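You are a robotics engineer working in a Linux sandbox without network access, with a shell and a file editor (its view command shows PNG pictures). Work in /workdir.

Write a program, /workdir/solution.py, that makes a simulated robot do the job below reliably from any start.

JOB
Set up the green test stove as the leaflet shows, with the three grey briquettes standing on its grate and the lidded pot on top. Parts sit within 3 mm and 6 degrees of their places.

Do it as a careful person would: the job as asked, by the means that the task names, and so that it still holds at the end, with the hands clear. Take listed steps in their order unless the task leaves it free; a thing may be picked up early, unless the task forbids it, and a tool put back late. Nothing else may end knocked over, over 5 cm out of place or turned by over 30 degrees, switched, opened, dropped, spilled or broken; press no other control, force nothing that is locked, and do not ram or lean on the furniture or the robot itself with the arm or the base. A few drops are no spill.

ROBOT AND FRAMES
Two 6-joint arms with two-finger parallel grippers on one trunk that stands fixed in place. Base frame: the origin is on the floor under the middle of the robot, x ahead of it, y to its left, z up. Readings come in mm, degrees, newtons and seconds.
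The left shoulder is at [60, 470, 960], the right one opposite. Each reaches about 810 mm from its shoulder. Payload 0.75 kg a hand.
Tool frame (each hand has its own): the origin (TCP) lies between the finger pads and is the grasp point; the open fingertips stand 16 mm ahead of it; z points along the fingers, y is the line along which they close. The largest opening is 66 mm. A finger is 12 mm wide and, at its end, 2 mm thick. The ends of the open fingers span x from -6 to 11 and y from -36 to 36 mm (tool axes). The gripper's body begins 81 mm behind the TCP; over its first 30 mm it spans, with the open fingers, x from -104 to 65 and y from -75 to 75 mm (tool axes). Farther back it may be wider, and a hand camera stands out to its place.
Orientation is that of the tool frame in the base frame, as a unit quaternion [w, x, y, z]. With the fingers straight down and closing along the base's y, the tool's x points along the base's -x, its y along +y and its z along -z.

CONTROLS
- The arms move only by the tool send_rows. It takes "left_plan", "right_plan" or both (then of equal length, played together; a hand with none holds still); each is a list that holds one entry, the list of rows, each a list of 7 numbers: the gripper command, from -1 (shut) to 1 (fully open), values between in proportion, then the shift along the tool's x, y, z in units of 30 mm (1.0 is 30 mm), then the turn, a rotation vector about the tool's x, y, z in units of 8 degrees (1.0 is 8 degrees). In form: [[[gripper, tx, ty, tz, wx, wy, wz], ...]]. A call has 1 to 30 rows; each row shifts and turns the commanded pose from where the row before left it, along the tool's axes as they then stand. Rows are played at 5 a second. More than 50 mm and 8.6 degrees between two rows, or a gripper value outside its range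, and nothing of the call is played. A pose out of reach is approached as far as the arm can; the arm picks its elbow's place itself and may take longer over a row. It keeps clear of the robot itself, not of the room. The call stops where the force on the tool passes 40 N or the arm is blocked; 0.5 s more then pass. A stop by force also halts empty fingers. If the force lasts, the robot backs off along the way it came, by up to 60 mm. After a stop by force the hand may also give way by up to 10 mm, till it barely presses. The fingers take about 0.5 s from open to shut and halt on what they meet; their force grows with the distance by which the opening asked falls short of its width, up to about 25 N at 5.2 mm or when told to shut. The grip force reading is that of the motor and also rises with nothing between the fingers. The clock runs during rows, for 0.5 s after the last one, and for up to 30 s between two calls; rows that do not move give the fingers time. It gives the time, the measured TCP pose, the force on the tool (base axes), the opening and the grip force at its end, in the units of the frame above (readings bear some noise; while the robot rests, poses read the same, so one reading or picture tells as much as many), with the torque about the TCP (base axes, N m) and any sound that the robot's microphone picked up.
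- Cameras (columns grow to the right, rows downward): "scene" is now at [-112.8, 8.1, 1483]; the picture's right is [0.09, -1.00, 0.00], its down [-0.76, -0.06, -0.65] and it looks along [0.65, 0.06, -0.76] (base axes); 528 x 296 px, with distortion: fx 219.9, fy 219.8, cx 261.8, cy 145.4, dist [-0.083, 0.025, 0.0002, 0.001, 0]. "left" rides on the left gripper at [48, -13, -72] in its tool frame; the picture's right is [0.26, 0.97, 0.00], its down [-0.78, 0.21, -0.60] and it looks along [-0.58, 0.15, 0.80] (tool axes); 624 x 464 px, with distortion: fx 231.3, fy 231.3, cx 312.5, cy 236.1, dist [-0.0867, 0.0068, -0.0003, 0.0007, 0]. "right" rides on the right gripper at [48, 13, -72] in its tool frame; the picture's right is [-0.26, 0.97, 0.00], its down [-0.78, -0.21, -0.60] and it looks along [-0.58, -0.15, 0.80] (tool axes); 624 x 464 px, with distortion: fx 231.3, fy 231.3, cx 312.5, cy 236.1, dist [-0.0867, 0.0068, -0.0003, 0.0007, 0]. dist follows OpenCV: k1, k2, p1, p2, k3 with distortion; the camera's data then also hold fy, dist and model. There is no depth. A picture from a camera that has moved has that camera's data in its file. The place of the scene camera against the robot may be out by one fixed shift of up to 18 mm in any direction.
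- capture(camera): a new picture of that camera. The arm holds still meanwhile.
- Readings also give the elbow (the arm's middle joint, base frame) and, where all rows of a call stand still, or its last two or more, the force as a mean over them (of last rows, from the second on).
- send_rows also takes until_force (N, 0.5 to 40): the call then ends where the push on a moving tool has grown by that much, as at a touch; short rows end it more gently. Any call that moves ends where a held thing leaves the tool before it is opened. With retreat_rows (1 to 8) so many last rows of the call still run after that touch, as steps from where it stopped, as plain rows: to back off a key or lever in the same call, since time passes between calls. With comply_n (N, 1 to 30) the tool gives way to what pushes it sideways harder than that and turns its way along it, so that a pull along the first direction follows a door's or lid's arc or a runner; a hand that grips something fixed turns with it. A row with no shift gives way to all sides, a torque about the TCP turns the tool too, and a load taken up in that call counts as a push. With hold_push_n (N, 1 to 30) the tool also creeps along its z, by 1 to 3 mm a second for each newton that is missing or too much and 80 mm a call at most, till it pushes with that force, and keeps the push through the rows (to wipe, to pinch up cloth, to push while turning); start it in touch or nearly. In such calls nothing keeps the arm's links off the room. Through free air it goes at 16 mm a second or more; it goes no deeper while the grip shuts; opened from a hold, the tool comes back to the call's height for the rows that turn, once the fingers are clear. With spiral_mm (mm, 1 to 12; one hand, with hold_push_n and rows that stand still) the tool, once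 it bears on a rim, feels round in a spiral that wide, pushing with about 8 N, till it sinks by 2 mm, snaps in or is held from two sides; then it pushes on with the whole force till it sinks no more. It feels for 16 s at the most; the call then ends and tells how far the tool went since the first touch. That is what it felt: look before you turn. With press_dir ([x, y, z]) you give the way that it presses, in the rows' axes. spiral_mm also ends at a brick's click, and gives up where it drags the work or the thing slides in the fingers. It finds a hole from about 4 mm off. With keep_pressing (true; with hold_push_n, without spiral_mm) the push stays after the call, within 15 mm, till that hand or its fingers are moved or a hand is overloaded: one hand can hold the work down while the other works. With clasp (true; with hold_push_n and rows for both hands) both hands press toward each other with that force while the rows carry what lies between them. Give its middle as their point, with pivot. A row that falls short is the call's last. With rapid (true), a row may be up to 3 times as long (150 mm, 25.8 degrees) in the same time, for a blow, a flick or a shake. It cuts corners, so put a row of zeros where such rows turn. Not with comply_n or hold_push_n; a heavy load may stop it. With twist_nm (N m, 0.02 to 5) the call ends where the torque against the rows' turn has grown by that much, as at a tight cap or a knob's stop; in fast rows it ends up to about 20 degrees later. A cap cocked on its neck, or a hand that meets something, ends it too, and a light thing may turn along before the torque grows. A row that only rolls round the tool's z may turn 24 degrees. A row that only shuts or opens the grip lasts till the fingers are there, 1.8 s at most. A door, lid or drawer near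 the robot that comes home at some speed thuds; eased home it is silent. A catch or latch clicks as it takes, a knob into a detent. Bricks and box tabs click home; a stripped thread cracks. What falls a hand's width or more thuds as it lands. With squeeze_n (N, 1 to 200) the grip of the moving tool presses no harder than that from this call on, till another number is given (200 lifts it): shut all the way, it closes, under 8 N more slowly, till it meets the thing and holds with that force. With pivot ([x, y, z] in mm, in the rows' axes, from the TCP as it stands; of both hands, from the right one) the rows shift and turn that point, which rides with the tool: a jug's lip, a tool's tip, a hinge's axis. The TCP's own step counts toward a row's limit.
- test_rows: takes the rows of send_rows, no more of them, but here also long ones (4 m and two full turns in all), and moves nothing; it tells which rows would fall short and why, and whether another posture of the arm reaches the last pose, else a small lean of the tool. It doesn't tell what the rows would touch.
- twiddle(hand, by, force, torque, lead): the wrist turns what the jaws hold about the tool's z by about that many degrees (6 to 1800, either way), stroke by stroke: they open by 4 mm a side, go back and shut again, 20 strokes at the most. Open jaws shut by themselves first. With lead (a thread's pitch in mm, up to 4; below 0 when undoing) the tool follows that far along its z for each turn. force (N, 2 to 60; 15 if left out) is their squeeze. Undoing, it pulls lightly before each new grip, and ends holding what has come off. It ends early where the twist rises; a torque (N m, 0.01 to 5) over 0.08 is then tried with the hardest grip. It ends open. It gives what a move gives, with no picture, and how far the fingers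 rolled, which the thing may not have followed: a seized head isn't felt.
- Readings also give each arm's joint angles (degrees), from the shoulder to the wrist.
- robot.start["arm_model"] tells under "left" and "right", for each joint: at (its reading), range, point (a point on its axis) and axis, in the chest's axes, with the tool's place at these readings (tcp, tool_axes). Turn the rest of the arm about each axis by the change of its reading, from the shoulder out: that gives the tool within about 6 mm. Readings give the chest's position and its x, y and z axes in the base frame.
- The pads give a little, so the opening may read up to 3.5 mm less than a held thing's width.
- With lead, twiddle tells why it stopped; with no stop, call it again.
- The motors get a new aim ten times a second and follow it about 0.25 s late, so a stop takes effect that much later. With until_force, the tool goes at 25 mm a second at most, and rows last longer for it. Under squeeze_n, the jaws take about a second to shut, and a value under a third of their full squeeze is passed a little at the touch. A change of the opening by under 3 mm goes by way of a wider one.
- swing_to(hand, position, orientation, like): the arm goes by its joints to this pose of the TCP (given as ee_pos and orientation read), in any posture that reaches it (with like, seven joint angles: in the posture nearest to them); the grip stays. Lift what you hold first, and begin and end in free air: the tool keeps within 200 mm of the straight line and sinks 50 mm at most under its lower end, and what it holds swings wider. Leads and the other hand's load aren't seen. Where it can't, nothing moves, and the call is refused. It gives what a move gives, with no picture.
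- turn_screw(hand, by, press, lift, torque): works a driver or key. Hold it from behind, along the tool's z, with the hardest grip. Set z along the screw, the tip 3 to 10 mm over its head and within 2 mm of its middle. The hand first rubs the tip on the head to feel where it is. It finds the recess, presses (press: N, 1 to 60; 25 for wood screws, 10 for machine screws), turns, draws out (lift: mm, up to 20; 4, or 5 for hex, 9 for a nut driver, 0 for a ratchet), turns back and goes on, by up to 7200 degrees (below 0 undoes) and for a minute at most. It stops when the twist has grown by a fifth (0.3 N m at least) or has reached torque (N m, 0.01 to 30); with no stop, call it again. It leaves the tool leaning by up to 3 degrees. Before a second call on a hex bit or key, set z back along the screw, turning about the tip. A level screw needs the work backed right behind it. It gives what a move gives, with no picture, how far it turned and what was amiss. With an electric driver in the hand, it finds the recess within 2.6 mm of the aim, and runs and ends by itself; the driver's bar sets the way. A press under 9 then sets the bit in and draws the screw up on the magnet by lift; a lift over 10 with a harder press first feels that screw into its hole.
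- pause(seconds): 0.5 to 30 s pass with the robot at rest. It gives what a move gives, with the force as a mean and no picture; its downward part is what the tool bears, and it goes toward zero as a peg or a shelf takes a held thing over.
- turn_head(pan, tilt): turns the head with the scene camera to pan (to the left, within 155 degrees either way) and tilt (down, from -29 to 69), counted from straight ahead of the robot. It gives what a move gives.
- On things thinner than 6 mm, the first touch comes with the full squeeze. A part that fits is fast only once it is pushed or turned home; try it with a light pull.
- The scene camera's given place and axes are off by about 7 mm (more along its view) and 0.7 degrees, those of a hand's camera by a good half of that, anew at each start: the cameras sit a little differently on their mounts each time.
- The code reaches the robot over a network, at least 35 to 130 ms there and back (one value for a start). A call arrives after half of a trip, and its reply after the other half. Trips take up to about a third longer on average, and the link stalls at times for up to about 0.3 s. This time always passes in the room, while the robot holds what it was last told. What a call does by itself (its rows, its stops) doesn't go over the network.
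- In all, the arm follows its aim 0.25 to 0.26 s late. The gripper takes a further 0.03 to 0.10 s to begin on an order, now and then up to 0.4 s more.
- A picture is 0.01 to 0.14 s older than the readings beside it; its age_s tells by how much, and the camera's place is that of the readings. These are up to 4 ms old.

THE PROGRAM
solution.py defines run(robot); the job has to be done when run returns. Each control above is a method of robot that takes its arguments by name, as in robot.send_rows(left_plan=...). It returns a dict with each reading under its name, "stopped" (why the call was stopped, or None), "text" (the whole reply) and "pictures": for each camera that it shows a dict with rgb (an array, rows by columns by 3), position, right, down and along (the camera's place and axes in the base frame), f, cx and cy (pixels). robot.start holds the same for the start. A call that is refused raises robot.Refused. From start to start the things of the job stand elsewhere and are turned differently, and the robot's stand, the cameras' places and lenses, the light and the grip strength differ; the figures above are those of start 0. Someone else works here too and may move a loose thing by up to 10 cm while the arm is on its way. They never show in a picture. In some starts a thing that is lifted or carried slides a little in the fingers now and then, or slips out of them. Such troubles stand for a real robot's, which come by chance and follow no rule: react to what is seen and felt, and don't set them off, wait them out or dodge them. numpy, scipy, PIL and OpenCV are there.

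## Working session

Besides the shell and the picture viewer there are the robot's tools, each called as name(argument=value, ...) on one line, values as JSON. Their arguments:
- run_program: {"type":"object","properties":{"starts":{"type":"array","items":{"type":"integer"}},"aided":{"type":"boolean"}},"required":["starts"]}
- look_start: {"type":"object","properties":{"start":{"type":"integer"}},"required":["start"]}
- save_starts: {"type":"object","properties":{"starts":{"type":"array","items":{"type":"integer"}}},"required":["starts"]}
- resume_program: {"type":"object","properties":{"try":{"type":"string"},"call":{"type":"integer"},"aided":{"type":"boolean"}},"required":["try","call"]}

Start 0 reads:
t: 0.0
left_ee_pos: [334.0, 116.9, 984.4]
left_orientation: [-0.003, 0.001, 1.0, 0.004]
left_force: [-0.1, -0.3, 0.0]
left_ft_torque: [0.02, 0.02, 0.01]
left_opening: 66.0
left_grip_force: 0.0
left_joint angles: [52.2, 18.6, 0.0, 79.3, 0.1, 82.8, 52.0]
left_elbow: [153.0, 350.2, 1225.1]
right_ee_pos: [308.4, -737.5, 1072.5]
right_orientation: [-0.012, 0.0, 1.0, 0.013]
right_force: [0.9, 0.4, 1.0]
right_ft_torque: [0.05, 0.02, 0.0]
right_opening: 66.0
right_grip_force: 0.0
right_joint angles: [-47.1, 2.5, 0.0, 84.6, 0.0, 95.0, -47.1]
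right_elbow: [108.9, -523.0, 1257.0]
chest position: [-0.0, -0.1, 960.0]
chest axes: [[1.0, 0.0, 0.0], [0.0, 1.0, 0.0], [0.0, 0.0, 1.0]]
head pan, tilt: [4.9, 49.4]
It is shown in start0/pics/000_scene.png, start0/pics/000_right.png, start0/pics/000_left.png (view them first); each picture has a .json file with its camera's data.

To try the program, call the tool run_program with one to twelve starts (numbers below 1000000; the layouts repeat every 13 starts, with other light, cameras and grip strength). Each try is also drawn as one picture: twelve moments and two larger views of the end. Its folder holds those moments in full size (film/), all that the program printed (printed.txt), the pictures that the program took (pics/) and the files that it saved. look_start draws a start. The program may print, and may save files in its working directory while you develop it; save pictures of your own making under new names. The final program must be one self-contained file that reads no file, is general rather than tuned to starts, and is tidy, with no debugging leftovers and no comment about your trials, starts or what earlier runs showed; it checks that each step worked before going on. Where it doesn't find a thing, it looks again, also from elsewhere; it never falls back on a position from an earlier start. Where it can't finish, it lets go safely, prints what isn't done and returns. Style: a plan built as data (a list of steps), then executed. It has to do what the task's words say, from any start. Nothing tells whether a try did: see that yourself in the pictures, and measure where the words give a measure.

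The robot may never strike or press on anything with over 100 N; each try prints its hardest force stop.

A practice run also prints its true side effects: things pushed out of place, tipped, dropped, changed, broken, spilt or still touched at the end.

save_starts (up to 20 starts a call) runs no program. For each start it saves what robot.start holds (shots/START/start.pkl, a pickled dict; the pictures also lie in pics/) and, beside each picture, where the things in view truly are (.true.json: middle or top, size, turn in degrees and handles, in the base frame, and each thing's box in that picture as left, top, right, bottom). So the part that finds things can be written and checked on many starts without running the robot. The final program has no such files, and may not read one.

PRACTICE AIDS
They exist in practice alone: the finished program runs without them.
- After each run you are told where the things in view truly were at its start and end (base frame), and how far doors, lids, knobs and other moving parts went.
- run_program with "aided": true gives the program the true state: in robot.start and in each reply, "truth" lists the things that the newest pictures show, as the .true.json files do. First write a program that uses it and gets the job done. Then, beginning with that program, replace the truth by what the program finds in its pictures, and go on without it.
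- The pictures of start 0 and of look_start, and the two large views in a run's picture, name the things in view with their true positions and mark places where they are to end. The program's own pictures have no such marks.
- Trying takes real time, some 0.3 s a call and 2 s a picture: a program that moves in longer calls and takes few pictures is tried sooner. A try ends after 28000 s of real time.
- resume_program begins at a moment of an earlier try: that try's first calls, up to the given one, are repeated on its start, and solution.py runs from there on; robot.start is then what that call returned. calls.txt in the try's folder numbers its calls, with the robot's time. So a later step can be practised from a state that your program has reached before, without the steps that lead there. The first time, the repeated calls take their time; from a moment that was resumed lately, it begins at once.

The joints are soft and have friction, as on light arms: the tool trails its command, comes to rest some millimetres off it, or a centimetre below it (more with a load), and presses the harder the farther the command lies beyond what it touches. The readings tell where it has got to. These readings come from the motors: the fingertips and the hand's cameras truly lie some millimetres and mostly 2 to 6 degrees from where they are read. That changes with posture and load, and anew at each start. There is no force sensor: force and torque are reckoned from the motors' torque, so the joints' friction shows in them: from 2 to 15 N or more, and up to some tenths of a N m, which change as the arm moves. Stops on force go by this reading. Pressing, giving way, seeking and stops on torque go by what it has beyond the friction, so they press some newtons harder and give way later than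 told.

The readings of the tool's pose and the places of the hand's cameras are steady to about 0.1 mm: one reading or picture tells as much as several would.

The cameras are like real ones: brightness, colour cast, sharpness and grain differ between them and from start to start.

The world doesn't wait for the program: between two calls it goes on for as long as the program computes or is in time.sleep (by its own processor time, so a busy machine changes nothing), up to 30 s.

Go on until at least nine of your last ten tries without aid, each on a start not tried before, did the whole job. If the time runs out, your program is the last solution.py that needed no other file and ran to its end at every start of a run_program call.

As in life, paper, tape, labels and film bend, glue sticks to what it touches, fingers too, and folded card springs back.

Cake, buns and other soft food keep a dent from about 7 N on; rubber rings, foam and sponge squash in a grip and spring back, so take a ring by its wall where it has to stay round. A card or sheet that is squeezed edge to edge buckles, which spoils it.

```bash
cd /workdir; ls -laR . | head -50; cat start0/pics/*.json; nproc; free -g; python3 -V; pip list 2>/dev/null | head -80
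```

```text
.:
total 16
drwxr-xr-x  4 agent agent 4096 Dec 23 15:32 .
drwxr-xr-x 22 root  root  4096 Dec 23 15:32 ..
drwxr-xr-x  2 agent agent 4096 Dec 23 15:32 pics
drwxr-xr-x  3 agent agent 4096 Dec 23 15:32 start0

./pics:
total 8
drwxr-xr-x 2 agent agent 4096 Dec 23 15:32 .
drwxr-xr-x 4 agent agent 4096 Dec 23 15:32 ..

./start0:
total 12
drwxr-xr-x 3 agent agent 4096 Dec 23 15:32 .
drwxr-xr-x 4 agent agent 4096 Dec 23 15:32 ..
drwxr-xr-x 2 agent agent 4096 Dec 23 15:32 pics

./start0/pics:
total 1076
drwxr-xr-x 2 agent agent   4096 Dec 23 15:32 .
drwxr-xr-x 3 agent agent   4096 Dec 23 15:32 ..
-rw-r--r-- 1 agent agent    274 Jan  1  1970 000_left.json
-rw-r--r-- 1 agent agent 399932 Jan  1  1970 000_left.png
-rw-r--r-- 1 agent agent    276 Jan  1  1970 000_right.json
-rw-r--r-- 1 agent agent 404395 Jan  1  1970 000_right.png
-rw-r--r-- 1 agent agent    270 Jan  1  1970 000_scene.json
-rw-r--r-- 1 agent agent 273293 Jan  1  1970 000_scene.png
{"position": [286.4, 102.9, 1056.6], "right": [-0.2547, 0.967, 0.0115], "down": [0.7801, 0.1985, 0.5934], "along": [0.5715, 0.1601, -0.8048], "f": 231.3, "cx": 312.5, "cy": 236.1, "fy": 231.3, "dist": [-0.0867, 0.0068, -0.0003, 0.0007, 0], "model": "radial", "age_s": 0.028}{"position": [261.3, -726.8, 1146.9], "right": [0.2567, 0.9663, 0.0204], "down": [0.7894, -0.2218, 0.5725], "along": [0.5576, -0.1308, -0.8198], "f": 231.3, "cx": 312.5, "cy": 236.1, "fy": 231.3, "dist": [-0.0867, 0.0068, -0.0003, 0.0007, 0], "model": "radial", "age_s": 0.03}{"position": [-112.8, 8.1, 1483.0], "right": [0.0855, -0.9963, 0.0], "down": [-0.7565, -0.0649, -0.6507], "along": [0.6484, 0.0557, -0.7593], "f": 219.9, "cx": 261.8, "cy": 145.4, "fy": 219.8, "dist": [-0.083, 0.025, 0.0002, 0.001, 0], "model": "radial", "age_s": 0.024}2
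               total        used        free      shared  buff/cache   available
Mem:               3           0           3           0           0           3
Swap:              0           0           0
Python 3.13.15
```

View /workdir/start0/pics/000_scene.png

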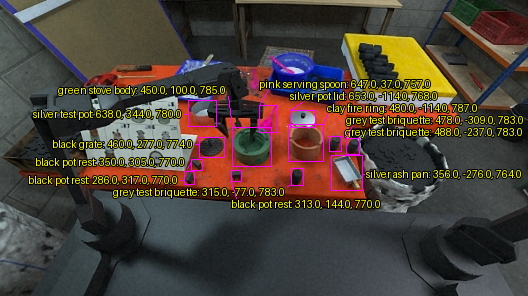

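View /workdir/start0/pics/000_right.png

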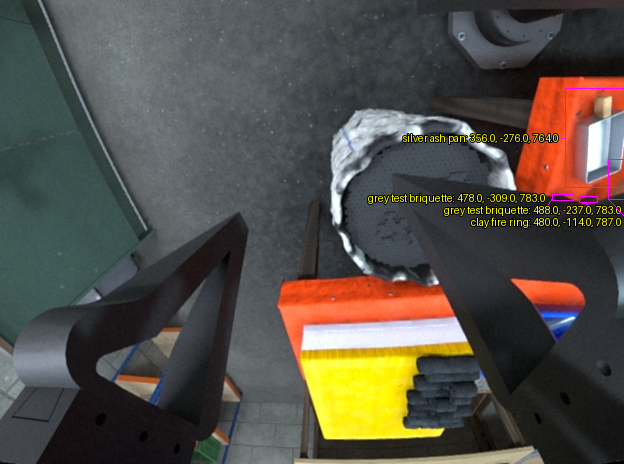

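View /workdir/start0/pics/000_left.png

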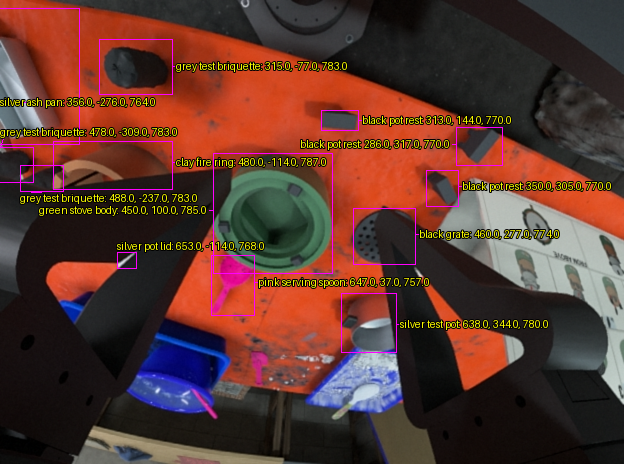

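save_starts(starts=[0,1,2,3,4,5,6,7,8,9,10,11,12])

```text
shots/0: start.pkl, pics/000_scene.true.json, pics/000_right.true.json, pics/000_left.true.json
shots/1: start.pkl, pics/000_scene.true.json, pics/000_right.true.json, pics/000_left.true.json
shots/2: start.pkl, pics/000_scene.true.json, pics/000_right.true.json, pics/000_left.true.json
shots/3: start.pkl, pics/000_scene.true.json, pics/000_right.true.json, pics/000_left.true.json
shots/4: start.pkl, pics/000_scene.true.json, pics/000_right.true.json, pics/000_left.true.json
shots/5: start.pkl, pics/000_scene.true.json, pics/000_right.true.json, pics/000_left.true.json
shots/6: start.pkl, pics/000_scene.true.json, pics/000_right.true.json, pics/000_left.true.json
shots/7: start.pkl, pics/000_scene.true.json, pics/000_right.true.json, pics/000_left.true.json
shots/8: start.pkl, pics/000_scene.true.json, pics/000_right.true.json, pics/000_left.true.json
shots/9: start.pkl, pics/000_scene.true.json, pics/000_right.true.json, pics/000_left.true.json
shots/10: start.pkl, pics/000_scene.true.json, pics/000_right.true.json, pics/000_left.true.json
shots/11: start.pkl, pics/000_scene.true.json, pics/000_right.true.json, pics/000_left.true.json
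shots/12: start.pkl, pics/000_scene.true.json, pics/000_right.true.json, pics/000_left.true.json
```

look_start(start=1)

```text
t: 0.0
left_ee_pos: [327.7, 135.3, 1055.5]
left_orientation: [-0.003, 0.0, 1.0, 0.006]
left_force: [-1.5, 1.3, -0.6]
left_ft_torque: [-0.03, -0.01, -0.02]
left_opening: 66.0
left_grip_force: 0.0
left_joint angles: [51.4, 14.3, 0.0, 72.0, -0.1, 94.5, 51.3]
left_elbow: [142.0, 367.1, 1236.1]
right_ee_pos: [321.1, -149.6, 1028.8]
right_orientation: [-0.003, -0.001, 1.0, -0.003]
right_force: [0.3, -0.2, -0.6]
right_ft_torque: [0.03, 0.02, 0.04]
right_opening: 66.0
right_grip_force: 0.1
right_joint angles: [50.8, 10.9, 0.0, 81.9, 0.1, 87.7, 50.7]
right_elbow: [133.0, -381.0, 1243.0]
chest position: [-0.0, 0.2, 960.0]
chest axes: [[1.0, 0.0, 0.0], [0.0, 1.0, 0.0], [0.0, 0.0, 1.0]]
head pan, tilt: [14.5, 59.4]
pictures: runs/002_start1/pics/000_scene.png, runs/002_start1/pics/000_right.png, runs/002_start1/pics/000_left.png
```

```bash
cd /workdir; ls -R shots/0 runs; cat shots/0/pics/000_scene.true.json; echo; cat shots/0/pics/000_left.true.json; python3 -c "
import pickle
d=pickle.load(open('shots/0/start.pkl','rb'))
for k,v in d.items():
    if k=='pictures':
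        for c,p in v.items(): print(c,{a:(b.shape if hasattr(b,'shape') and b.ndim>1 else b) for a,b in p.items()})
    else: print(k,v)
"; python3 -c "import cv2,numpy,scipy,PIL;print(cv2.__version__,numpy.__version__,scipy.__version__,PIL.__version__)"; python3 -c "import torch" ; python3 -c "import sklearn"; python3 -c "import matplotlib"; which gcc g++ cc
```

```text
runs:
002_start1

runs/002_start1:
pics

runs/002_start1/pics:
000_left.json
000_left.png
000_right.json
000_right.png
000_scene.json
000_scene.png

shots/0:
pics
start.pkl

shots/0/pics:
000_left.json
000_left.png
000_left.true.json
000_right.json
000_right.png
000_right.true.json
000_scene.json
000_scene.png
000_scene.true.json
{"time_s": 0.0, "things": [{"name": "silver ash pan", "centre": [356.0, -276.0, 764.0], "size": [68.0, 140.0, 29.0], "yaw": -71.0, "tilt": 0, "foot_top_z": [750.0, 779.0], "box": [331, 155, 362, 190]}, {"name": "black grate", "centre": [460.0, 277.0, 774.0], "size": [104.0, 104.0, 48.0], "yaw": -84.0, "tilt": 0, "foot_top_z": [750.0, 798.0], "box": [199, 137, 224, 157]}, {"name": "grey test briquette", "centre": [315.0, -77.0, 783.0], "size": [35.0, 35.0, 66.0], "yaw": -48.0, "tilt": 0, "foot_top_z": [750.0, 816.0], "box": [291, 168, 303, 185]}, {"name": "grey test briquette", "centre": [488.0, -237.0, 783.0], "size": [35.0, 35.0, 66.0], "yaw": -95.0, "tilt": 0, "foot_top_z": [750.0, 816.0], "box": [329, 136, 341, 151]}, {"name": "grey test briquette", "centre": [478.0, -309.0, 783.0], "size": [35.0, 35.0, 66.0], "yaw": -4.0, "tilt": 0, "foot_top_z": [750.0, 816.0], "box": [346, 138, 359, 154]}, {"name": "clay fire ring", "centre": [480.0, -114.0, 787.0], "size": [131.0, 129.0, 75.0], "yaw": -103.0, "tilt": 0, "foot_top_z": [750.0, 825.0], "box": [288, 124, 323, 161]}, {"name":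 "black pot rest", "centre": [350.0, 305.0, 770.0], "size": [38.0, 16.0, 40.0], "yaw": -124.0, "tilt": 0, "foot_top_z": [750.0, 790.0], "box": [191, 159, 202, 170]}, {"name": "black pot rest", "centre": [286.0, 317.0, 770.0], "size": [38.0, 16.0, 40.0], "yaw": -10.0, "tilt": 0, "foot_top_z": [750.0, 790.0], "box": [184, 171, 194, 184]}, {"name": "black pot rest", "centre": [313.0, 144.0, 770.0], "size": [38.0, 16.0, 40.0], "yaw": 102.0, "tilt": 0, "foot_top_z": [750.0, 790.0], "box": [231, 170, 241, 181]}, {"name": "silver test pot", "centre": [638.0, 344.0, 780.0], "size": [154.0, 114.0, 60.0], "yaw": 84.0, "tilt": 0, "foot_top_z": [750.0, 810.0], "box": [188, 100, 216, 126]}, {"name": "silver pot lid", "centre": [653.0, -114.0, 768.0], "size": [118.0, 118.0, 37.0], "yaw": -86.0, "tilt": 0, "foot_top_z": [750.0, 787.0], "box": [290, 110, 315, 127]}, {"name": "green stove body", "centre": [450.0, 100.0, 785.0], "size": [150.0, 150.0, 71.0], "yaw": -45.0, "tilt": 0, "foot_top_z": [750.0, 821.0], "box": [232, 127, 271, 166]}, {"name": "pink serving spoon", "centre": [647.0, 37.0, 757.0], "size": [198.0, 56.0, 16.0], "yaw": 166.0, "tilt": 1, "foot_top_z": [748.0, 766.0], "box": [259, 105, 277, 132]}]}
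{"time_s": 0.0, "things": [{"name": "silver ash pan", "centre": [356.0, -276.0, 764.0], "size": [68.0, 140.0, 29.0], "yaw": -71.0, "tilt": 0, "foot_top_z": [750.0, 779.0], "box": [-24, 8, 79, 144]}, {"name": "black grate", "centre": [460.0, 277.0, 774.0], "size": [104.0, 104.0, 48.0], "yaw": -84.0, "tilt": 0, "foot_top_z": [750.0, 798.0], "box": [353, 208, 415, 264]}, {"name": "grey test briquette", "centre": [315.0, -77.0, 783.0], "size": [35.0, 35.0, 66.0], "yaw": -48.0, "tilt": 0, "foot_top_z": [750.0, 816.0], "box": [99, 39, 172, 94]}, {"name": "grey test briquette", "centre": [488.0, -237.0, 783.0], "size": [35.0, 35.0, 66.0], "yaw": -95.0, "tilt": 0, "foot_top_z": [750.0, 816.0], "box": [20, 165, 63, 191]}, {"name": "grey test briquette", "centre": [478.0, -309.0, 783.0], "size": [35.0, 35.0, 66.0], "yaw": -4.0, "tilt": 0, "foot_top_z": [750.0, 816.0], "box": [-27, 147, 33, 182]}, {"name": "clay fire ring", "centre": [480.0, -114.0, 787.0], "size": [131.0, 129.0, 75.0], "yaw": -103.0, "tilt": 0, "foot_top_z": [750.0, 825.0], "box": [53, 141, 172, 189]}, {"name": "black pot rest", "centre": [350.0, 305.0, 770.0], "size": [38.0, 16.0, 40.0], "yaw": -124.0, "tilt": 0, "foot_top_z": [750.0, 790.0], "box": [426, 170, 458, 206]}, {"name": "black pot rest", "centre": [286.0, 317.0, 770.0], "size": [38.0, 16.0, 40.0], "yaw": -10.0, "tilt": 0, "foot_top_z": [750.0, 790.0], "box": [456, 127, 502, 165]}, {"name": "black pot rest", "centre": [313.0, 144.0, 770.0], "size": [38.0, 16.0, 40.0], "yaw": 102.0, "tilt": 0, "foot_top_z": [750.0, 790.0], "box": [321, 110, 358, 130]}, {"name": "silver test pot", "centre": [638.0, 344.0, 780.0], "size": [154.0, 114.0, 60.0], "yaw": 84.0, "tilt": 0, "foot_top_z": [750.0, 810.0], "box": [341, 293, 396, 352]}, {"name": "silver pot lid", "centre":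 [653.0, -114.0, 768.0], "size": [118.0, 118.0, 37.0], "yaw": -86.0, "tilt": 0, "foot_top_z": [750.0, 787.0], "box": [117, 252, 136, 268]}, {"name": "green stove body", "centre": [450.0, 100.0, 785.0], "size": [150.0, 150.0, 71.0], "yaw": -45.0, "tilt": 0, "foot_top_z": [750.0, 821.0], "box": [213, 153, 332, 273]}, {"name": "pink serving spoon", "centre": [647.0, 37.0, 757.0], "size": [198.0, 56.0, 16.0], "yaw": 166.0, "tilt": 1, "foot_top_z": [748.0, 766.0], "box": [211, 255, 254, 315]}]}stopped None
text t: 0.0
left_ee_pos: [334.0, 116.9, 984.4]
left_orientation: [-0.003, 0.001, 1.0, 0.004]
left_force: [-0.1, -0.3, 0.0]
left_ft_torque: [0.02, 0.02, 0.01]
left_opening: 66.0
left_grip_force: 0.0
left_joint angles: [52.2, 18.6, 0.0, 79.3, 0.1, 82.8, 52.0]
left_elbow: [153.0, 350.2, 1225.1]
right_ee_pos: [308.4, -737.5, 1072.5]
right_orientation: [-0.012, 0.0, 1.0, 0.013]
right_force: [0.9, 0.4, 1.0]
right_ft_torque: [0.05, 0.02, 0.0]
right_opening: 66.0
right_grip_force: 0.0
right_joint angles: [-47.1, 2.5, 0.0, 84.6, 0.0, 95.0, -47.1]
right_elbow: [108.9, -523.0, 1257.0]
chest position: [-0.0, -0.1, 960.0]
chest axes: [[1.0, 0.0, 0.0], [0.0, 1.0, 0.0], [0.0, 0.0, 1.0]]
head pan, tilt: [4.9, 49.4]
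t 0.0
left_ee_pos [334.0, 116.9, 984.4]
left_orientation [-0.003, 0.001, 1.0, 0.004]
left_force [-0.1, -0.3, 0.0]
left_ft_torque [0.02, 0.02, 0.01]
left_opening 66.0
left_grip_force 0.0
left_joint angles [52.2, 18.6, 0.0, 79.3, 0.1, 82.8, 52.0]
left_elbow [153.0, 350.2, 1225.1]
right_ee_pos [308.4, -737.5, 1072.5]
right_orientation [-0.012, 0.0, 1.0, 0.013]
right_force [0.9, 0.4, 1.0]
right_ft_torque [0.05, 0.02, 0.0]
right_opening 66.0
right_grip_force 0.0
right_joint angles [-47.1, 2.5, 0.0, 84.6, 0.0, 95.0, -47.1]
right_elbow [108.9, -523.0, 1257.0]
chest position [-0.0, -0.1, 960.0]
chest axes [[1.0, 0.0, 0.0], [0.0, 1.0, 0.0], [0.0, 0.0, 1.0]]
head pan, tilt [4.9, 49.4]
scene {'position': array([-112.8,    8.1, 1483. ]), 'right': array([ 0.0855, -0.9963,  0.    ]), 'down': array([-0.7565, -0.0649, -0.6507]), 'along': array([ 0.6484,  0.0557, -0.7593]), 'f': 219.9, 'cx': 261.8, 'cy': 145.4, 'fy': 219.8, 'dist': array([-0.083 ,  0.025 ,  0.0002,  0.001 ,  0.    ]), 'model': 'radial', 'age_s': 0.024, 'rgb': (296, 528, 3)}
right {'position': array([ 261.3, -726.8, 1146.9]), 'right': array([0.2567, 0.9663, 0.0204]), 'down': array([ 0.7894, -0.2218,  0.5725]), 'along': array([ 0.5576, -0.1308, -0.8198]), 'f': 231.3, 'cx': 312.5, 'cy': 236.1, 'fy': 231.3, 'dist': array([-0.0867,  0.0068, -0.0003,  0.0007,  0.    ]), 'model': 'radial', 'age_s': 0.03, 'rgb': (464, 624, 3)}
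left {'position': array([ 286.4,  102.9, 1056.6]), 'right': array([-0.2547,  0.967 ,  0.0115]), 'down': array([0.7801, 0.1985, 0.5934]), 'along': array([ 0.5715,  0.1601, -0.8048]), 'f': 231.3, 'cx': 312.5, 'cy': 236.1, 'fy': 231.3, 'dist': array([-0.0867,  0.0068, -0.0003,  0.0007,  0.    ]), 'model': 'radial', 'age_s': 0.028, 'rgb': (464, 624, 3)}
arm_model {'left': {'at': [52.17, 18.62, 0.0, 79.26, 0.07, 82.83, 52.01], 'range': [[-175.0, 175.0], [-104.0, 70.0], [0.0, 0.0], [2.0, 178.0], [-175.0, 175.0], [-105.0, 126.0], [-175.0, 175.0]], 'point': [[60.0, 470.0, -48.1], [60.0, 470.0, 0.0], [60.0, 470.0, 0.0], [153.4, 349.8, 265.3], [274.9, 193.3, 237.8], [335.6, 115.1, 224.1], [334.7, 116.0, 119.4]], 'axis': [[0.0, 0.0, -1.0], [0.7898, 0.6134, 0.0], [0.0, 0.0, 0.0], [0.7898, 0.6134, 0.0], [-0.6076, 0.7823, 0.1372], [0.7897, 0.6135, -0.0012], [0.0086, -0.0091, 0.9999]], 'slides': [False, False, False, False, False, False, False], 'tcp': [334.0, 116.9, 24.4], 'tool_axes': [[-1.0, 0.0017, 0.0078], [0.0017, 1.0, 0.0091], [-0.0078, 0.0091, -0.9999]]}, 'right': {'at': [-47.12, 2.51, 0.0, 84.6, -0.02, 94.99, -47.12], 'range': [[-175.0, 175.0], [-104.0, 70.0], [0.0, 0.0], [2.0, 178.0], [-175.0, 175.0], [-105.0, 126.0], [-175.0, 175.0]], 'point': [[60.0, -470.0, -48.1], [60.0, -470.0, 0.0], [60.0, -470.0, 0.0], [109.4, -523.2, 297.1], [245.3, -669.6, 307.2], [313.3, -742.8, 312.2], [310.7, -740.0, 207.5]], 'axis': [[0.0, 0.0, 1.0], [0.7328, 0.6804, 0.0], [0.0, 0.0, 0.0], [0.7328, 0.6804, 0.0], [0.6796, -0.7319, 0.0504], [0.7328, 0.6804, -0.0003], [-0.0251, 0.0266, -0.9993]], 'slides': [False, False, False, False, False, False, False], 'tcp': [308.4, -737.5, 112.6], 'tool_axes': [[-0.9997, 0.0005, 0.0244], [0.0012, 0.9996, 0.0266], [-0.0243, 0.0266, -0.9994]]}}
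4.12.0 2.3.5 1.16.1 12.3.0Traceback (most recent call last):
  File "<string>", line 1, in <module>
    import torch
ModuleNotFoundError: No module named 'torch'
Traceback (most recent call last):
  File "<string>", line 1, in <module>
    import sklearn
ModuleNotFoundError: No module named 'sklearn'
Traceback (most recent call last):
  File "<string>", line 1, in <module>
    import matplotlib
ModuleNotFoundError: No module named 'matplotlib'
which: no gcc in (/usr/local/sbin:/usr/local/bin:/usr/sbin:/usr/bin:/sbin:/bin)
which: no g++ in (/usr/local/sbin:/usr/local/bin:/usr/sbin:/usr/bin:/sbin:/bin)
which: no cc in (/usr/local/sbin:/usr/local/bin:/usr/sbin:/usr/bin:/sbin:/bin)
```

View /workdir/runs/002_start1/pics/000_scene.png

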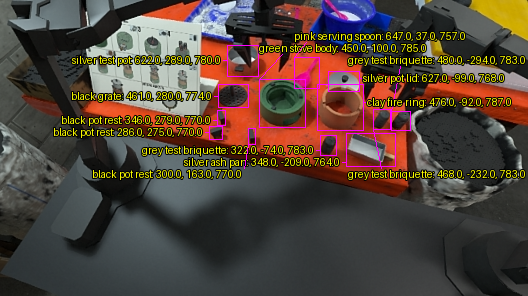

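View /workdir/shots/0/pics/000_left.png

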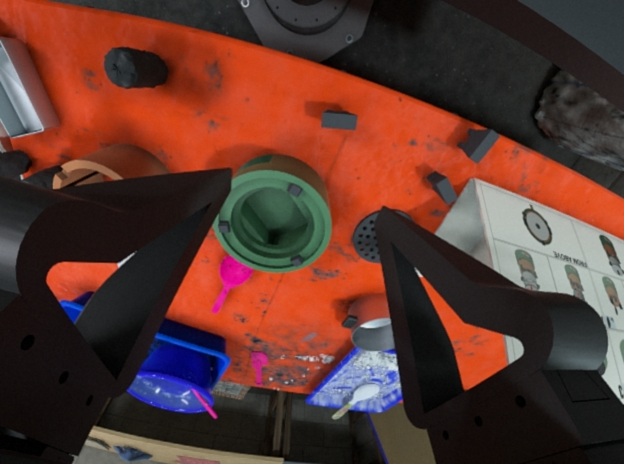

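```bash
cd /workdir; cat > tl.py <<'E'
import json,glob,pickle
for s in range(13):
    T={}
    for c in ['scene','left','right']:
        for t in json.load(open(f'shots/{s}/pics/000_{c}.true.json'))['things']:
            T[(t['name'],tuple(t['centre']))]=t
    d=pickle.load(open(f'shots/{s}/start.pkl','rb'))
    print('---',s,d['left_ee_pos'],d['right_ee_pos'],d['head pan, tilt'],d['chest position'])
    for k in sorted(T):
        t=T[k];print('  ',t['name'],t['centre'],t['size'],t['yaw'],t['foot_top_z'],{a:b for a,b in t.items() if a not in('name','centre','size','yaw','tilt','foot_top_z','box')})
E
python3 tl.py; python3 -c "
import cv2,numpy as np
ims=[cv2.imread(f'shots/{s}/pics/000_scene.png') for s in range(12)]
cv2.imwrite('pics/all.png',np.vstack([np.hstack(ims[i*3:i*3+3]) for i in range(4)]))"
```

```text
--- 0 [334.0, 116.9, 984.4] [308.4, -737.5, 1072.5] [4.9, 49.4] [-0.0, -0.1, 960.0]
   black grate [460.0, 277.0, 774.0] [104.0, 104.0, 48.0] -84.0 [750.0, 798.0] {}
   black pot rest [286.0, 317.0, 770.0] [38.0, 16.0, 40.0] -10.0 [750.0, 790.0] {}
   black pot rest [313.0, 144.0, 770.0] [38.0, 16.0, 40.0] 102.0 [750.0, 790.0] {}
   black pot rest [350.0, 305.0, 770.0] [38.0, 16.0, 40.0] -124.0 [750.0, 790.0] {}
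   clay fire ring [480.0, -114.0, 787.0] [131.0, 129.0, 75.0] -103.0 [750.0, 825.0] {}
   green stove body [450.0, 100.0, 785.0] [150.0, 150.0, 71.0] -45.0 [750.0, 821.0] {}
   grey test briquette [315.0, -77.0, 783.0] [35.0, 35.0, 66.0] -48.0 [750.0, 816.0] {}
   grey test briquette [478.0, -309.0, 783.0] [35.0, 35.0, 66.0] -4.0 [750.0, 816.0] {}
   grey test briquette [488.0, -237.0, 783.0] [35.0, 35.0, 66.0] -95.0 [750.0, 816.0] {}
   pink serving spoon [647.0, 37.0, 757.0] [198.0, 56.0, 16.0] 166.0 [748.0, 766.0] {}
   silver ash pan [356.0, -276.0, 764.0] [68.0, 140.0, 29.0] -71.0 [750.0, 779.0] {}
   silver pot lid [653.0, -114.0, 768.0] [118.0, 118.0, 37.0] -86.0 [750.0, 787.0] {}
   silver test pot [638.0, 344.0, 780.0] [154.0, 114.0, 60.0] 84.0 [750.0, 810.0] {}
--- 1 [327.7, 135.3, 1055.5] [321.1, -149.6, 1028.8] [14.5, 59.4] [-0.0, 0.2, 960.0]
   black grate [461.0, 280.0, 774.0] [104.0, 104.0, 48.0] -93.0 [750.0, 798.0] {}
   black pot rest [286.0, 275.0, 770.0] [38.0, 16.0, 40.0] -52.0 [750.0, 790.0] {}
   black pot rest [300.0, 163.0, 770.0] [38.0, 16.0, 40.0] 26.0 [750.0, 790.0] {}
   black pot rest [346.0, 279.0, 770.0] [38.0, 16.0, 40.0] -142.0 [750.0, 790.0] {}
   clay fire ring [476.0, -92.0, 787.0] [131.0, 129.0, 75.0] -89.0 [750.0, 825.0] {}
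   green stove body [450.0, 100.0, 785.0] [150.0, 150.0, 71.0] -45.0 [750.0, 821.0] {}
   grey test briquette [322.0, -74.0, 783.0] [35.0, 35.0, 66.0] 137.0 [750.0, 816.0] {}
   grey test briquette [468.0, -232.0, 783.0] [35.0, 35.0, 66.0] -107.0 [750.0, 816.0] {}
   grey test briquette [480.0, -294.0, 783.0] [35.0, 35.0, 66.0] -17.0 [750.0, 816.0] {}
   pink serving spoon [647.0, 37.0, 757.0] [198.0, 56.0, 16.0] 166.0 [748.0, 766.0] {}
   silver ash pan [348.0, -209.0, 764.0] [68.0, 140.0, 29.0] -10.0 [750.0, 779.0] {}
   silver pot lid [627.0, -99.0, 768.0] [118.0, 118.0, 37.0] -97.0 [750.0, 787.0] {}
   silver test pot [622.0, 289.0, 780.0] [154.0, 114.0, 60.0] 5.0 [750.0, 810.0] {}
--- 2 [336.8, 107.4, 983.9] [302.3, -184.6, 1098.6] [-7.4, 61.2] [-0.2, 0.0, 959.9]
   black grate [469.0, 274.0, 774.0] [104.0, 104.0, 48.0] -88.0 [750.0, 798.0] {}
   black pot rest [284.0, 375.0, 770.0] [38.0, 16.0, 40.0] -139.0 [750.0, 790.0] {}
   black pot rest [300.0, -13.0, 770.0] [38.0, 16.0, 40.0] 59.0 [750.0, 790.0] {}
   black pot rest [333.0, 304.0, 770.0] [38.0, 16.0, 40.0] 13.0 [750.0, 790.0] {}
   clay fire ring [432.0, -94.0, 787.0] [131.0, 129.0, 75.0] -94.0 [750.0, 825.0] {}
   green stove body [450.0, 100.0, 785.0] [150.0, 150.0, 71.0] -45.0 [750.0, 821.0] {}
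   grey test briquette [323.0, -111.0, 783.0] [35.0, 35.0, 66.0] -13.0 [750.0, 816.0] {}
   grey test briquette [433.0, -295.0, 783.0] [35.0, 35.0, 66.0] 79.0 [750.0, 816.0] {}
   grey test briquette [494.0, -200.0, 783.0] [35.0, 35.0, 66.0] -90.0 [750.0, 816.0] {}
   pink serving spoon [647.0, 38.0, 757.0] [198.0, 56.0, 16.0] 166.0 [748.0, 766.0] {}
   silver ash pan [382.0, -223.0, 764.0] [68.0, 140.0, 29.0] -91.0 [750.0, 779.0] {}
   silver pot lid [614.0, -126.0, 768.0] [118.0, 118.0, 37.0] -137.0 [750.0, 787.0] {}
   silver test pot [630.0, 293.0, 780.0] [154.0, 114.0, 60.0] -78.0 [750.0, 810.0] {}
--- 3 [348.2, 60.9, 983.5] [333.0, -252.9, 1073.9] [-13.5, 56.7] [-0.0, 0.0, 960.0]
   black grate [387.0, 275.0, 774.0] [104.0, 104.0, 48.0] -96.0 [750.0, 798.0] {}
   black pot rest [257.0, 37.0, 770.0] [38.0, 16.0, 40.0] -177.0 [750.0, 790.0] {}
   black pot rest [280.0, 286.0, 770.0] [38.0, 16.0, 40.0] -85.0 [750.0, 790.0] {}
   black pot rest [281.0, -61.0, 770.0] [38.0, 16.0, 40.0] -1.0 [750.0, 790.0] {}
   clay fire ring [420.0, -90.0, 787.0] [131.0, 129.0, 75.0] -90.0 [750.0, 825.0] {}
   green stove body [400.0, 100.0, 785.0] [150.0, 150.0, 71.0] -45.0 [750.0, 821.0] {}
   grey test briquette [363.0, -231.0, 783.0] [35.0, 35.0, 66.0] 91.0 [750.0, 816.0] {}
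   grey test briquette [441.0, -189.0, 783.0] [35.0, 35.0, 66.0] -95.0 [750.0, 816.0] {}
   grey test briquette [465.0, -260.0, 783.0] [35.0, 35.0, 66.0] 40.0 [750.0, 816.0] {}
   pink serving spoon [597.0, 38.0, 757.0] [198.0, 56.0, 16.0] 166.0 [748.0, 766.0] {}
   silver ash pan [281.0, -233.0, 764.0] [68.0, 140.0, 29.0] 8.0 [750.0, 779.0] {}
   silver pot lid [600.0, -96.0, 768.0] [118.0, 118.0, 37.0] 174.0 [750.0, 787.0] {}
   silver test pot [566.0, 284.0, 780.0] [154.0, 114.0, 60.0] 2.0 [750.0, 810.0] {}
--- 4 [345.5, 75.9, 983.2] [308.9, -282.1, 1101.4] [-16.9, 48.1] [-0.0, -0.1, 960.1]
   black grate [533.0, 225.0, 774.0] [104.0, 104.0, 48.0] -94.0 [750.0, 798.0] {}
   black pot rest [352.0, 7.0, 770.0] [38.0, 16.0, 40.0] 97.0 [750.0, 790.0] {}
   black pot rest [359.0, 170.0, 770.0] [38.0, 16.0, 40.0] -53.0 [750.0, 790.0] {}
   black pot rest [418.0, 193.0, 770.0] [38.0, 16.0, 40.0] 55.0 [750.0, 790.0] {}
   clay fire ring [533.0, -157.0, 787.0] [131.0, 129.0, 75.0] 88.0 [750.0, 825.0] {}
   green stove body [500.0, 50.0, 785.0] [150.0, 150.0, 71.0] -45.0 [750.0, 821.0] {}
   grey test briquette [472.0, -263.0, 783.0] [35.0, 35.0, 66.0] -77.0 [750.0, 816.0] {}
   grey test briquette [539.0, -326.0, 783.0] [35.0, 35.0, 66.0] -106.0 [750.0, 816.0] {}
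   grey test briquette [575.0, -261.0, 783.0] [35.0, 35.0, 66.0] -83.0 [750.0, 816.0] {}
   pink serving spoon [697.0, -13.0, 757.0] [198.0, 56.0, 16.0] 166.0 [748.0, 766.0] {}
   silver ash pan [384.0, -299.0, 764.0] [68.0, 140.0, 29.0] 178.0 [750.0, 779.0] {}
   silver pot lid [688.0, -268.0, 768.0] [118.0, 118.0, 37.0] -173.0 [750.0, 787.0] {}
   silver test pot [741.0, 145.0, 780.0] [154.0, 114.0, 60.0] -39.0 [750.0, 810.0] {}
--- 5 [274.8, 95.0, 1056.7] [307.8, -175.6, 1114.3] [12.5, 59.8] [-0.1, 0.0, 959.8]
   black grate [459.0, 281.0, 774.0] [104.0, 104.0, 48.0] -94.0 [750.0, 798.0] {}
   black pot rest [288.0, 269.0, 770.0] [38.0, 16.0, 40.0] -139.0 [750.0, 790.0] {}
   black pot rest [305.0, 93.0, 770.0] [38.0, 16.0, 40.0] -175.0 [750.0, 790.0] {}
   black pot rest [366.0, 283.0, 770.0] [38.0, 16.0, 40.0] 34.0 [750.0, 790.0] {}
   clay fire ring [501.0, -96.0, 787.0] [131.0, 129.0, 75.0] -89.0 [750.0, 825.0] {}
   green stove body [450.0, 100.0, 785.0] [150.0, 150.0, 71.0] -45.0 [750.0, 821.0] {}
   grey test briquette [381.0, -308.0, 783.0] [35.0, 35.0, 66.0] -38.0 [750.0, 816.0] {}
   grey test briquette [395.0, -52.0, 783.0] [35.0, 35.0, 66.0] -147.0 [750.0, 816.0] {}
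   grey test briquette [501.0, -243.0, 783.0] [35.0, 35.0, 66.0] -130.0 [750.0, 816.0] {}
   silver ash pan [359.0, -182.0, 764.0] [68.0, 140.0, 29.0] -16.0 [750.0, 779.0] {}
   silver pot lid [634.0, -250.0, 768.0] [118.0, 118.0, 37.0] -87.0 [750.0, 787.0] {}
   silver test pot [611.0, 291.0, 780.0] [154.0, 114.0, 60.0] -93.0 [750.0, 810.0] {}
--- 6 [266.7, 114.4, 1074.7] [313.6, -163.6, 1093.9] [18.2, 62.9] [-0.1, -0.1, 959.9]
   black grate [418.0, 322.0, 774.0] [104.0, 104.0, 48.0] -96.0 [750.0, 798.0] {}
   black pot rest [241.0, 198.0, 770.0] [38.0, 16.0, 40.0] -34.0 [750.0, 790.0] {}
   black pot rest [254.0, 110.0, 770.0] [38.0, 16.0, 40.0] -58.0 [750.0, 790.0] {}
   black pot rest [265.0, 285.0, 770.0] [38.0, 16.0, 40.0] -164.0 [750.0, 790.0] {}
   clay fire ring [420.0, -40.0, 787.0] [131.0, 129.0, 75.0] -90.0 [750.0, 825.0] {}
   green stove body [400.0, 150.0, 785.0] [150.0, 150.0, 71.0] -45.0 [750.0, 821.0] {}
   grey test briquette [335.0, -237.0, 783.0] [35.0, 35.0, 66.0] 113.0 [750.0, 816.0] {}
   grey test briquette [422.0, -210.0, 783.0] [35.0, 35.0, 66.0] 168.0 [750.0, 816.0] {}
   grey test briquette [439.0, -153.0, 783.0] [35.0, 35.0, 66.0] -101.0 [750.0, 816.0] {}
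   pink serving spoon [597.0, 87.0, 757.0] [198.0, 56.0, 16.0] 166.0 [748.0, 766.0] {}
   silver ash pan [286.0, -118.0, 764.0] [68.0, 140.0, 29.0] 13.0 [750.0, 779.0] {}
   silver pot lid [581.0, -67.0, 768.0] [118.0, 118.0, 37.0] -97.0 [750.0, 787.0] {}
   silver test pot [590.0, 296.0, 780.0] [154.0, 114.0, 60.0] -89.0 [750.0, 810.0] {}
--- 7 [332.2, 123.3, 1026.2] [360.9, -210.8, 1041.9] [1.9, 57.6] [-0.0, -0.1, 960.1]
   black grate [481.0, 282.0, 774.0] [104.0, 104.0, 48.0] -86.0 [750.0, 798.0] {}
   black pot rest [290.0, 188.0, 770.0] [38.0, 16.0, 40.0] 79.0 [750.0, 790.0] {}
   black pot rest [309.0, 291.0, 770.0] [38.0, 16.0, 40.0] 1.0 [750.0, 790.0] {}
   black pot rest [382.0, 263.0, 770.0] [38.0, 16.0, 40.0] 166.0 [750.0, 790.0] {}
   clay fire ring [470.0, -90.0, 787.0] [131.0, 129.0, 75.0] -90.0 [750.0, 825.0] {}
   green stove body [450.0, 100.0, 785.0] [150.0, 150.0, 71.0] -45.0 [750.0, 821.0] {}
   grey test briquette [362.0, -47.0, 783.0] [35.0, 35.0, 66.0] 25.0 [750.0, 816.0] {}
   grey test briquette [430.0, -217.0, 783.0] [35.0, 35.0, 66.0] 13.0 [750.0, 816.0] {}
   grey test briquette [510.0, -292.0, 783.0] [35.0, 35.0, 66.0] 115.0 [750.0, 816.0] {}
   pink serving spoon [647.0, 37.0, 757.0] [198.0, 56.0, 16.0] 166.0 [748.0, 766.0] {}
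   silver ash pan [342.0, -214.0, 764.0] [68.0, 140.0, 29.0] -8.0 [750.0, 779.0] {}
   silver pot lid [632.0, -233.0, 768.0] [118.0, 118.0, 37.0] -1.0 [750.0, 787.0] {}
   silver test pot [686.0, 189.0, 780.0] [154.0, 114.0, 60.0] -96.0 [750.0, 810.0] {}
--- 8 [320.9, 149.0, 1045.2] [274.7, -92.0, 1072.3] [1.8, 59.9] [0.0, 0.1, 960.1]
   black grate [551.0, 325.0, 774.0] [104.0, 104.0, 48.0] -100.0 [750.0, 798.0] {}
   black pot rest [344.0, 165.0, 770.0] [38.0, 16.0, 40.0] 14.0 [750.0, 790.0] {}
   black pot rest [356.0, 50.0, 770.0] [38.0, 16.0, 40.0] -16.0 [750.0, 790.0] {}
   black pot rest [395.0, 287.0, 770.0] [38.0, 16.0, 40.0] -165.0 [750.0, 790.0] {}
   clay fire ring [516.0, -43.0, 787.0] [131.0, 129.0, 75.0] -93.0 [750.0, 825.0] {}
   green stove body [500.0, 150.0, 785.0] [150.0, 150.0, 71.0] -45.0 [750.0, 821.0] {}
   grey test briquette [343.0, -73.0, 783.0] [35.0, 35.0, 66.0] -93.0 [750.0, 816.0] {}
   grey test briquette [413.0, -45.0, 783.0] [35.0, 35.0, 66.0] 172.0 [750.0, 816.0] {}
   grey test briquette [521.0, -171.0, 783.0] [35.0, 35.0, 66.0] 77.0 [750.0, 816.0] {}
   pink serving spoon [697.0, 87.0, 757.0] [198.0, 56.0, 16.0] 166.0 [748.0, 766.0] {}
   silver ash pan [391.0, -185.0, 764.0] [68.0, 140.0, 29.0] -68.0 [750.0, 779.0] {}
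   silver pot lid [660.0, -93.0, 768.0] [118.0, 118.0, 37.0] -91.0 [750.0, 787.0] {}
   silver test pot [738.0, 248.0, 780.0] [154.0, 114.0, 60.0] 173.0 [750.0, 810.0] {}
--- 9 [342.0, 91.4, 984.4] [352.8, -224.2, 1024.2] [-4.6, 49.8] [0.1, -0.1, 960.1]
   black grate [449.0, 283.0, 774.0] [104.0, 104.0, 48.0] -86.0 [750.0, 798.0] {}
   black pot rest [307.0, -35.0, 770.0] [38.0, 16.0, 40.0] -12.0 [750.0, 790.0] {}
   black pot rest [308.0, 129.0, 770.0] [38.0, 16.0, 40.0] -175.0 [750.0, 790.0] {}
   black pot rest [316.0, 270.0, 770.0] [38.0, 16.0, 40.0] -61.0 [750.0, 790.0] {}
   clay fire ring [503.0, -116.0, 787.0] [131.0, 129.0, 75.0] -97.0 [750.0, 825.0] {}
   green stove body [450.0, 100.0, 785.0] [150.0, 150.0, 71.0] -45.0 [750.0, 821.0] {}
   grey test briquette [305.0, -272.0, 783.0] [35.0, 35.0, 66.0] 70.0 [750.0, 816.0] {}
   grey test briquette [450.0, -288.0, 783.0] [35.0, 35.0, 66.0] 61.0 [750.0, 816.0] {}
   grey test briquette [487.0, -225.0, 783.0] [35.0, 35.0, 66.0] -12.0 [750.0, 816.0] {}
   pink serving spoon [647.0, 38.0, 757.0] [198.0, 56.0, 16.0] 166.0 [748.0, 766.0] {}
   silver ash pan [312.0, -143.0, 764.0] [68.0, 140.0, 29.0] -179.0 [750.0, 779.0] {}
   silver pot lid [653.0, -165.0, 768.0] [118.0, 118.0, 37.0] -87.0 [750.0, 787.0] {}
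   silver test pot [710.0, 174.0, 780.0] [154.0, 114.0, 60.0] -7.0 [750.0, 810.0] {}
--- 10 [321.9, 148.2, 1050.2] [332.3, -121.8, 984.4] [1.1, 43.1] [-0.1, 0.0, 960.0]
   black grate [456.0, 271.0, 774.0] [104.0, 104.0, 48.0] -84.0 [750.0, 798.0] {}
   black pot rest [300.0, 187.0, 770.0] [38.0, 16.0, 40.0] -100.0 [750.0, 790.0] {}
   black pot rest [306.0, 293.0, 770.0] [38.0, 16.0, 40.0] 19.0 [750.0, 790.0] {}
   black pot rest [351.0, 287.0, 770.0] [38.0, 16.0, 40.0] 94.0 [750.0, 790.0] {}
   clay fire ring [477.0, -131.0, 787.0] [131.0, 129.0, 75.0] -93.0 [750.0, 825.0] {}
   green stove body [450.0, 100.0, 785.0] [150.0, 150.0, 71.0] -45.0 [750.0, 821.0] {}
   grey test briquette [365.0, -86.0, 783.0] [35.0, 35.0, 66.0] -60.0 [750.0, 816.0] {}
   grey test briquette [456.0, -256.0, 783.0] [35.0, 35.0, 66.0] 153.0 [750.0, 816.0] {}
   grey test briquette [526.0, -309.0, 783.0] [35.0, 35.0, 66.0] -148.0 [750.0, 816.0] {}
   pink serving spoon [647.0, 38.0, 757.0] [198.0, 56.0, 16.0] 166.0 [748.0, 766.0] {}
   silver ash pan [349.0, -223.0, 764.0] [68.0, 140.0, 29.0] -177.0 [750.0, 779.0] {}
   silver pot lid [647.0, -158.0, 768.0] [118.0, 118.0, 37.0] -85.0 [750.0, 787.0] {}
   silver test pot [696.0, 191.0, 780.0] [154.0, 114.0, 60.0] -86.0 [750.0, 810.0] {}
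--- 11 [281.0, 73.5, 1050.7] [342.4, -241.0, 1086.0] [-7.7, 52.1] [-0.0, -0.1, 959.9]
   black grate [391.0, 222.0, 774.0] [104.0, 104.0, 48.0] -90.0 [750.0, 798.0] {}
   black pot rest [246.0, 76.0, 770.0] [38.0, 16.0, 40.0] -82.0 [750.0, 790.0] {}
   black pot rest [258.0, 142.0, 770.0] [38.0, 16.0, 40.0] -92.0 [750.0, 790.0] {}
   black pot rest [287.0, 217.0, 770.0] [38.0, 16.0, 40.0] 18.0 [750.0, 790.0] {}
   clay fire ring [423.0, -149.0, 787.0] [131.0, 129.0, 75.0] -90.0 [750.0, 825.0] {}
   green stove body [400.0, 50.0, 785.0] [150.0, 150.0, 71.0] -45.0 [750.0, 821.0] {}
   grey test briquette [387.0, -332.0, 783.0] [35.0, 35.0, 66.0] 173.0 [750.0, 816.0] {}
   grey test briquette [458.0, -261.0, 783.0] [35.0, 35.0, 66.0] 104.0 [750.0, 816.0] {}
   grey test briquette [470.0, -340.0, 783.0] [35.0, 35.0, 66.0] -136.0 [750.0, 816.0] {}
   pink serving spoon [597.0, -12.0, 757.0] [198.0, 56.0, 16.0] 166.0 [748.0, 766.0] {}
   silver ash pan [303.0, -267.0, 764.0] [68.0, 140.0, 29.0] 4.0 [750.0, 779.0] {}
   silver pot lid [595.0, -146.0, 768.0] [118.0, 118.0, 37.0] -99.0 [750.0, 787.0] {}
   silver test pot [660.0, 148.0, 780.0] [154.0, 114.0, 60.0] -6.0 [750.0, 810.0] {}
--- 12 [337.1, 108.9, 1025.2] [373.1, -189.4, 1012.2] [-6.0, 40.3] [-0.1, -0.2, 960.0]
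   black grate [531.0, 277.0, 774.0] [104.0, 104.0, 48.0] -78.0 [750.0, 798.0] {}
   black pot rest [337.0, 243.0, 770.0] [38.0, 16.0, 40.0] -16.0 [750.0, 790.0] {}
   black pot rest [357.0, 196.0, 770.0] [38.0, 16.0, 40.0] 8.0 [750.0, 790.0] {}
   black pot rest [397.0, 272.0, 770.0] [38.0, 16.0, 40.0] 58.0 [750.0, 790.0] {}
   clay fire ring [520.0, -90.0, 787.0] [131.0, 129.0, 75.0] -90.0 [750.0, 825.0] {}
   green stove body [500.0, 100.0, 785.0] [150.0, 150.0, 71.0] -45.0 [750.0, 821.0] {}
   grey test briquette [398.0, -263.0, 783.0] [35.0, 35.0, 66.0] -115.0 [750.0, 816.0] {}
   grey test briquette [473.0, -290.0, 783.0] [35.0, 35.0, 66.0] 15.0 [750.0, 816.0] {}
   grey test briquette [499.0, -230.0, 783.0] [35.0, 35.0, 66.0] -28.0 [750.0, 816.0] {}
   pink serving spoon [697.0, 37.0, 757.0] [198.0, 56.0, 16.0] 166.0 [748.0, 766.0] {}
   silver ash pan [381.0, -100.0, 764.0] [68.0, 140.0, 29.0] -176.0 [750.0, 779.0] {}
   silver pot lid [665.0, -182.0, 768.0] [118.0, 118.0, 37.0] -87.0 [750.0, 787.0] {}
   silver test pot [690.0, 201.0, 780.0] [154.0, 114.0, 60.0] -87.0 [750.0, 810.0] {}
```

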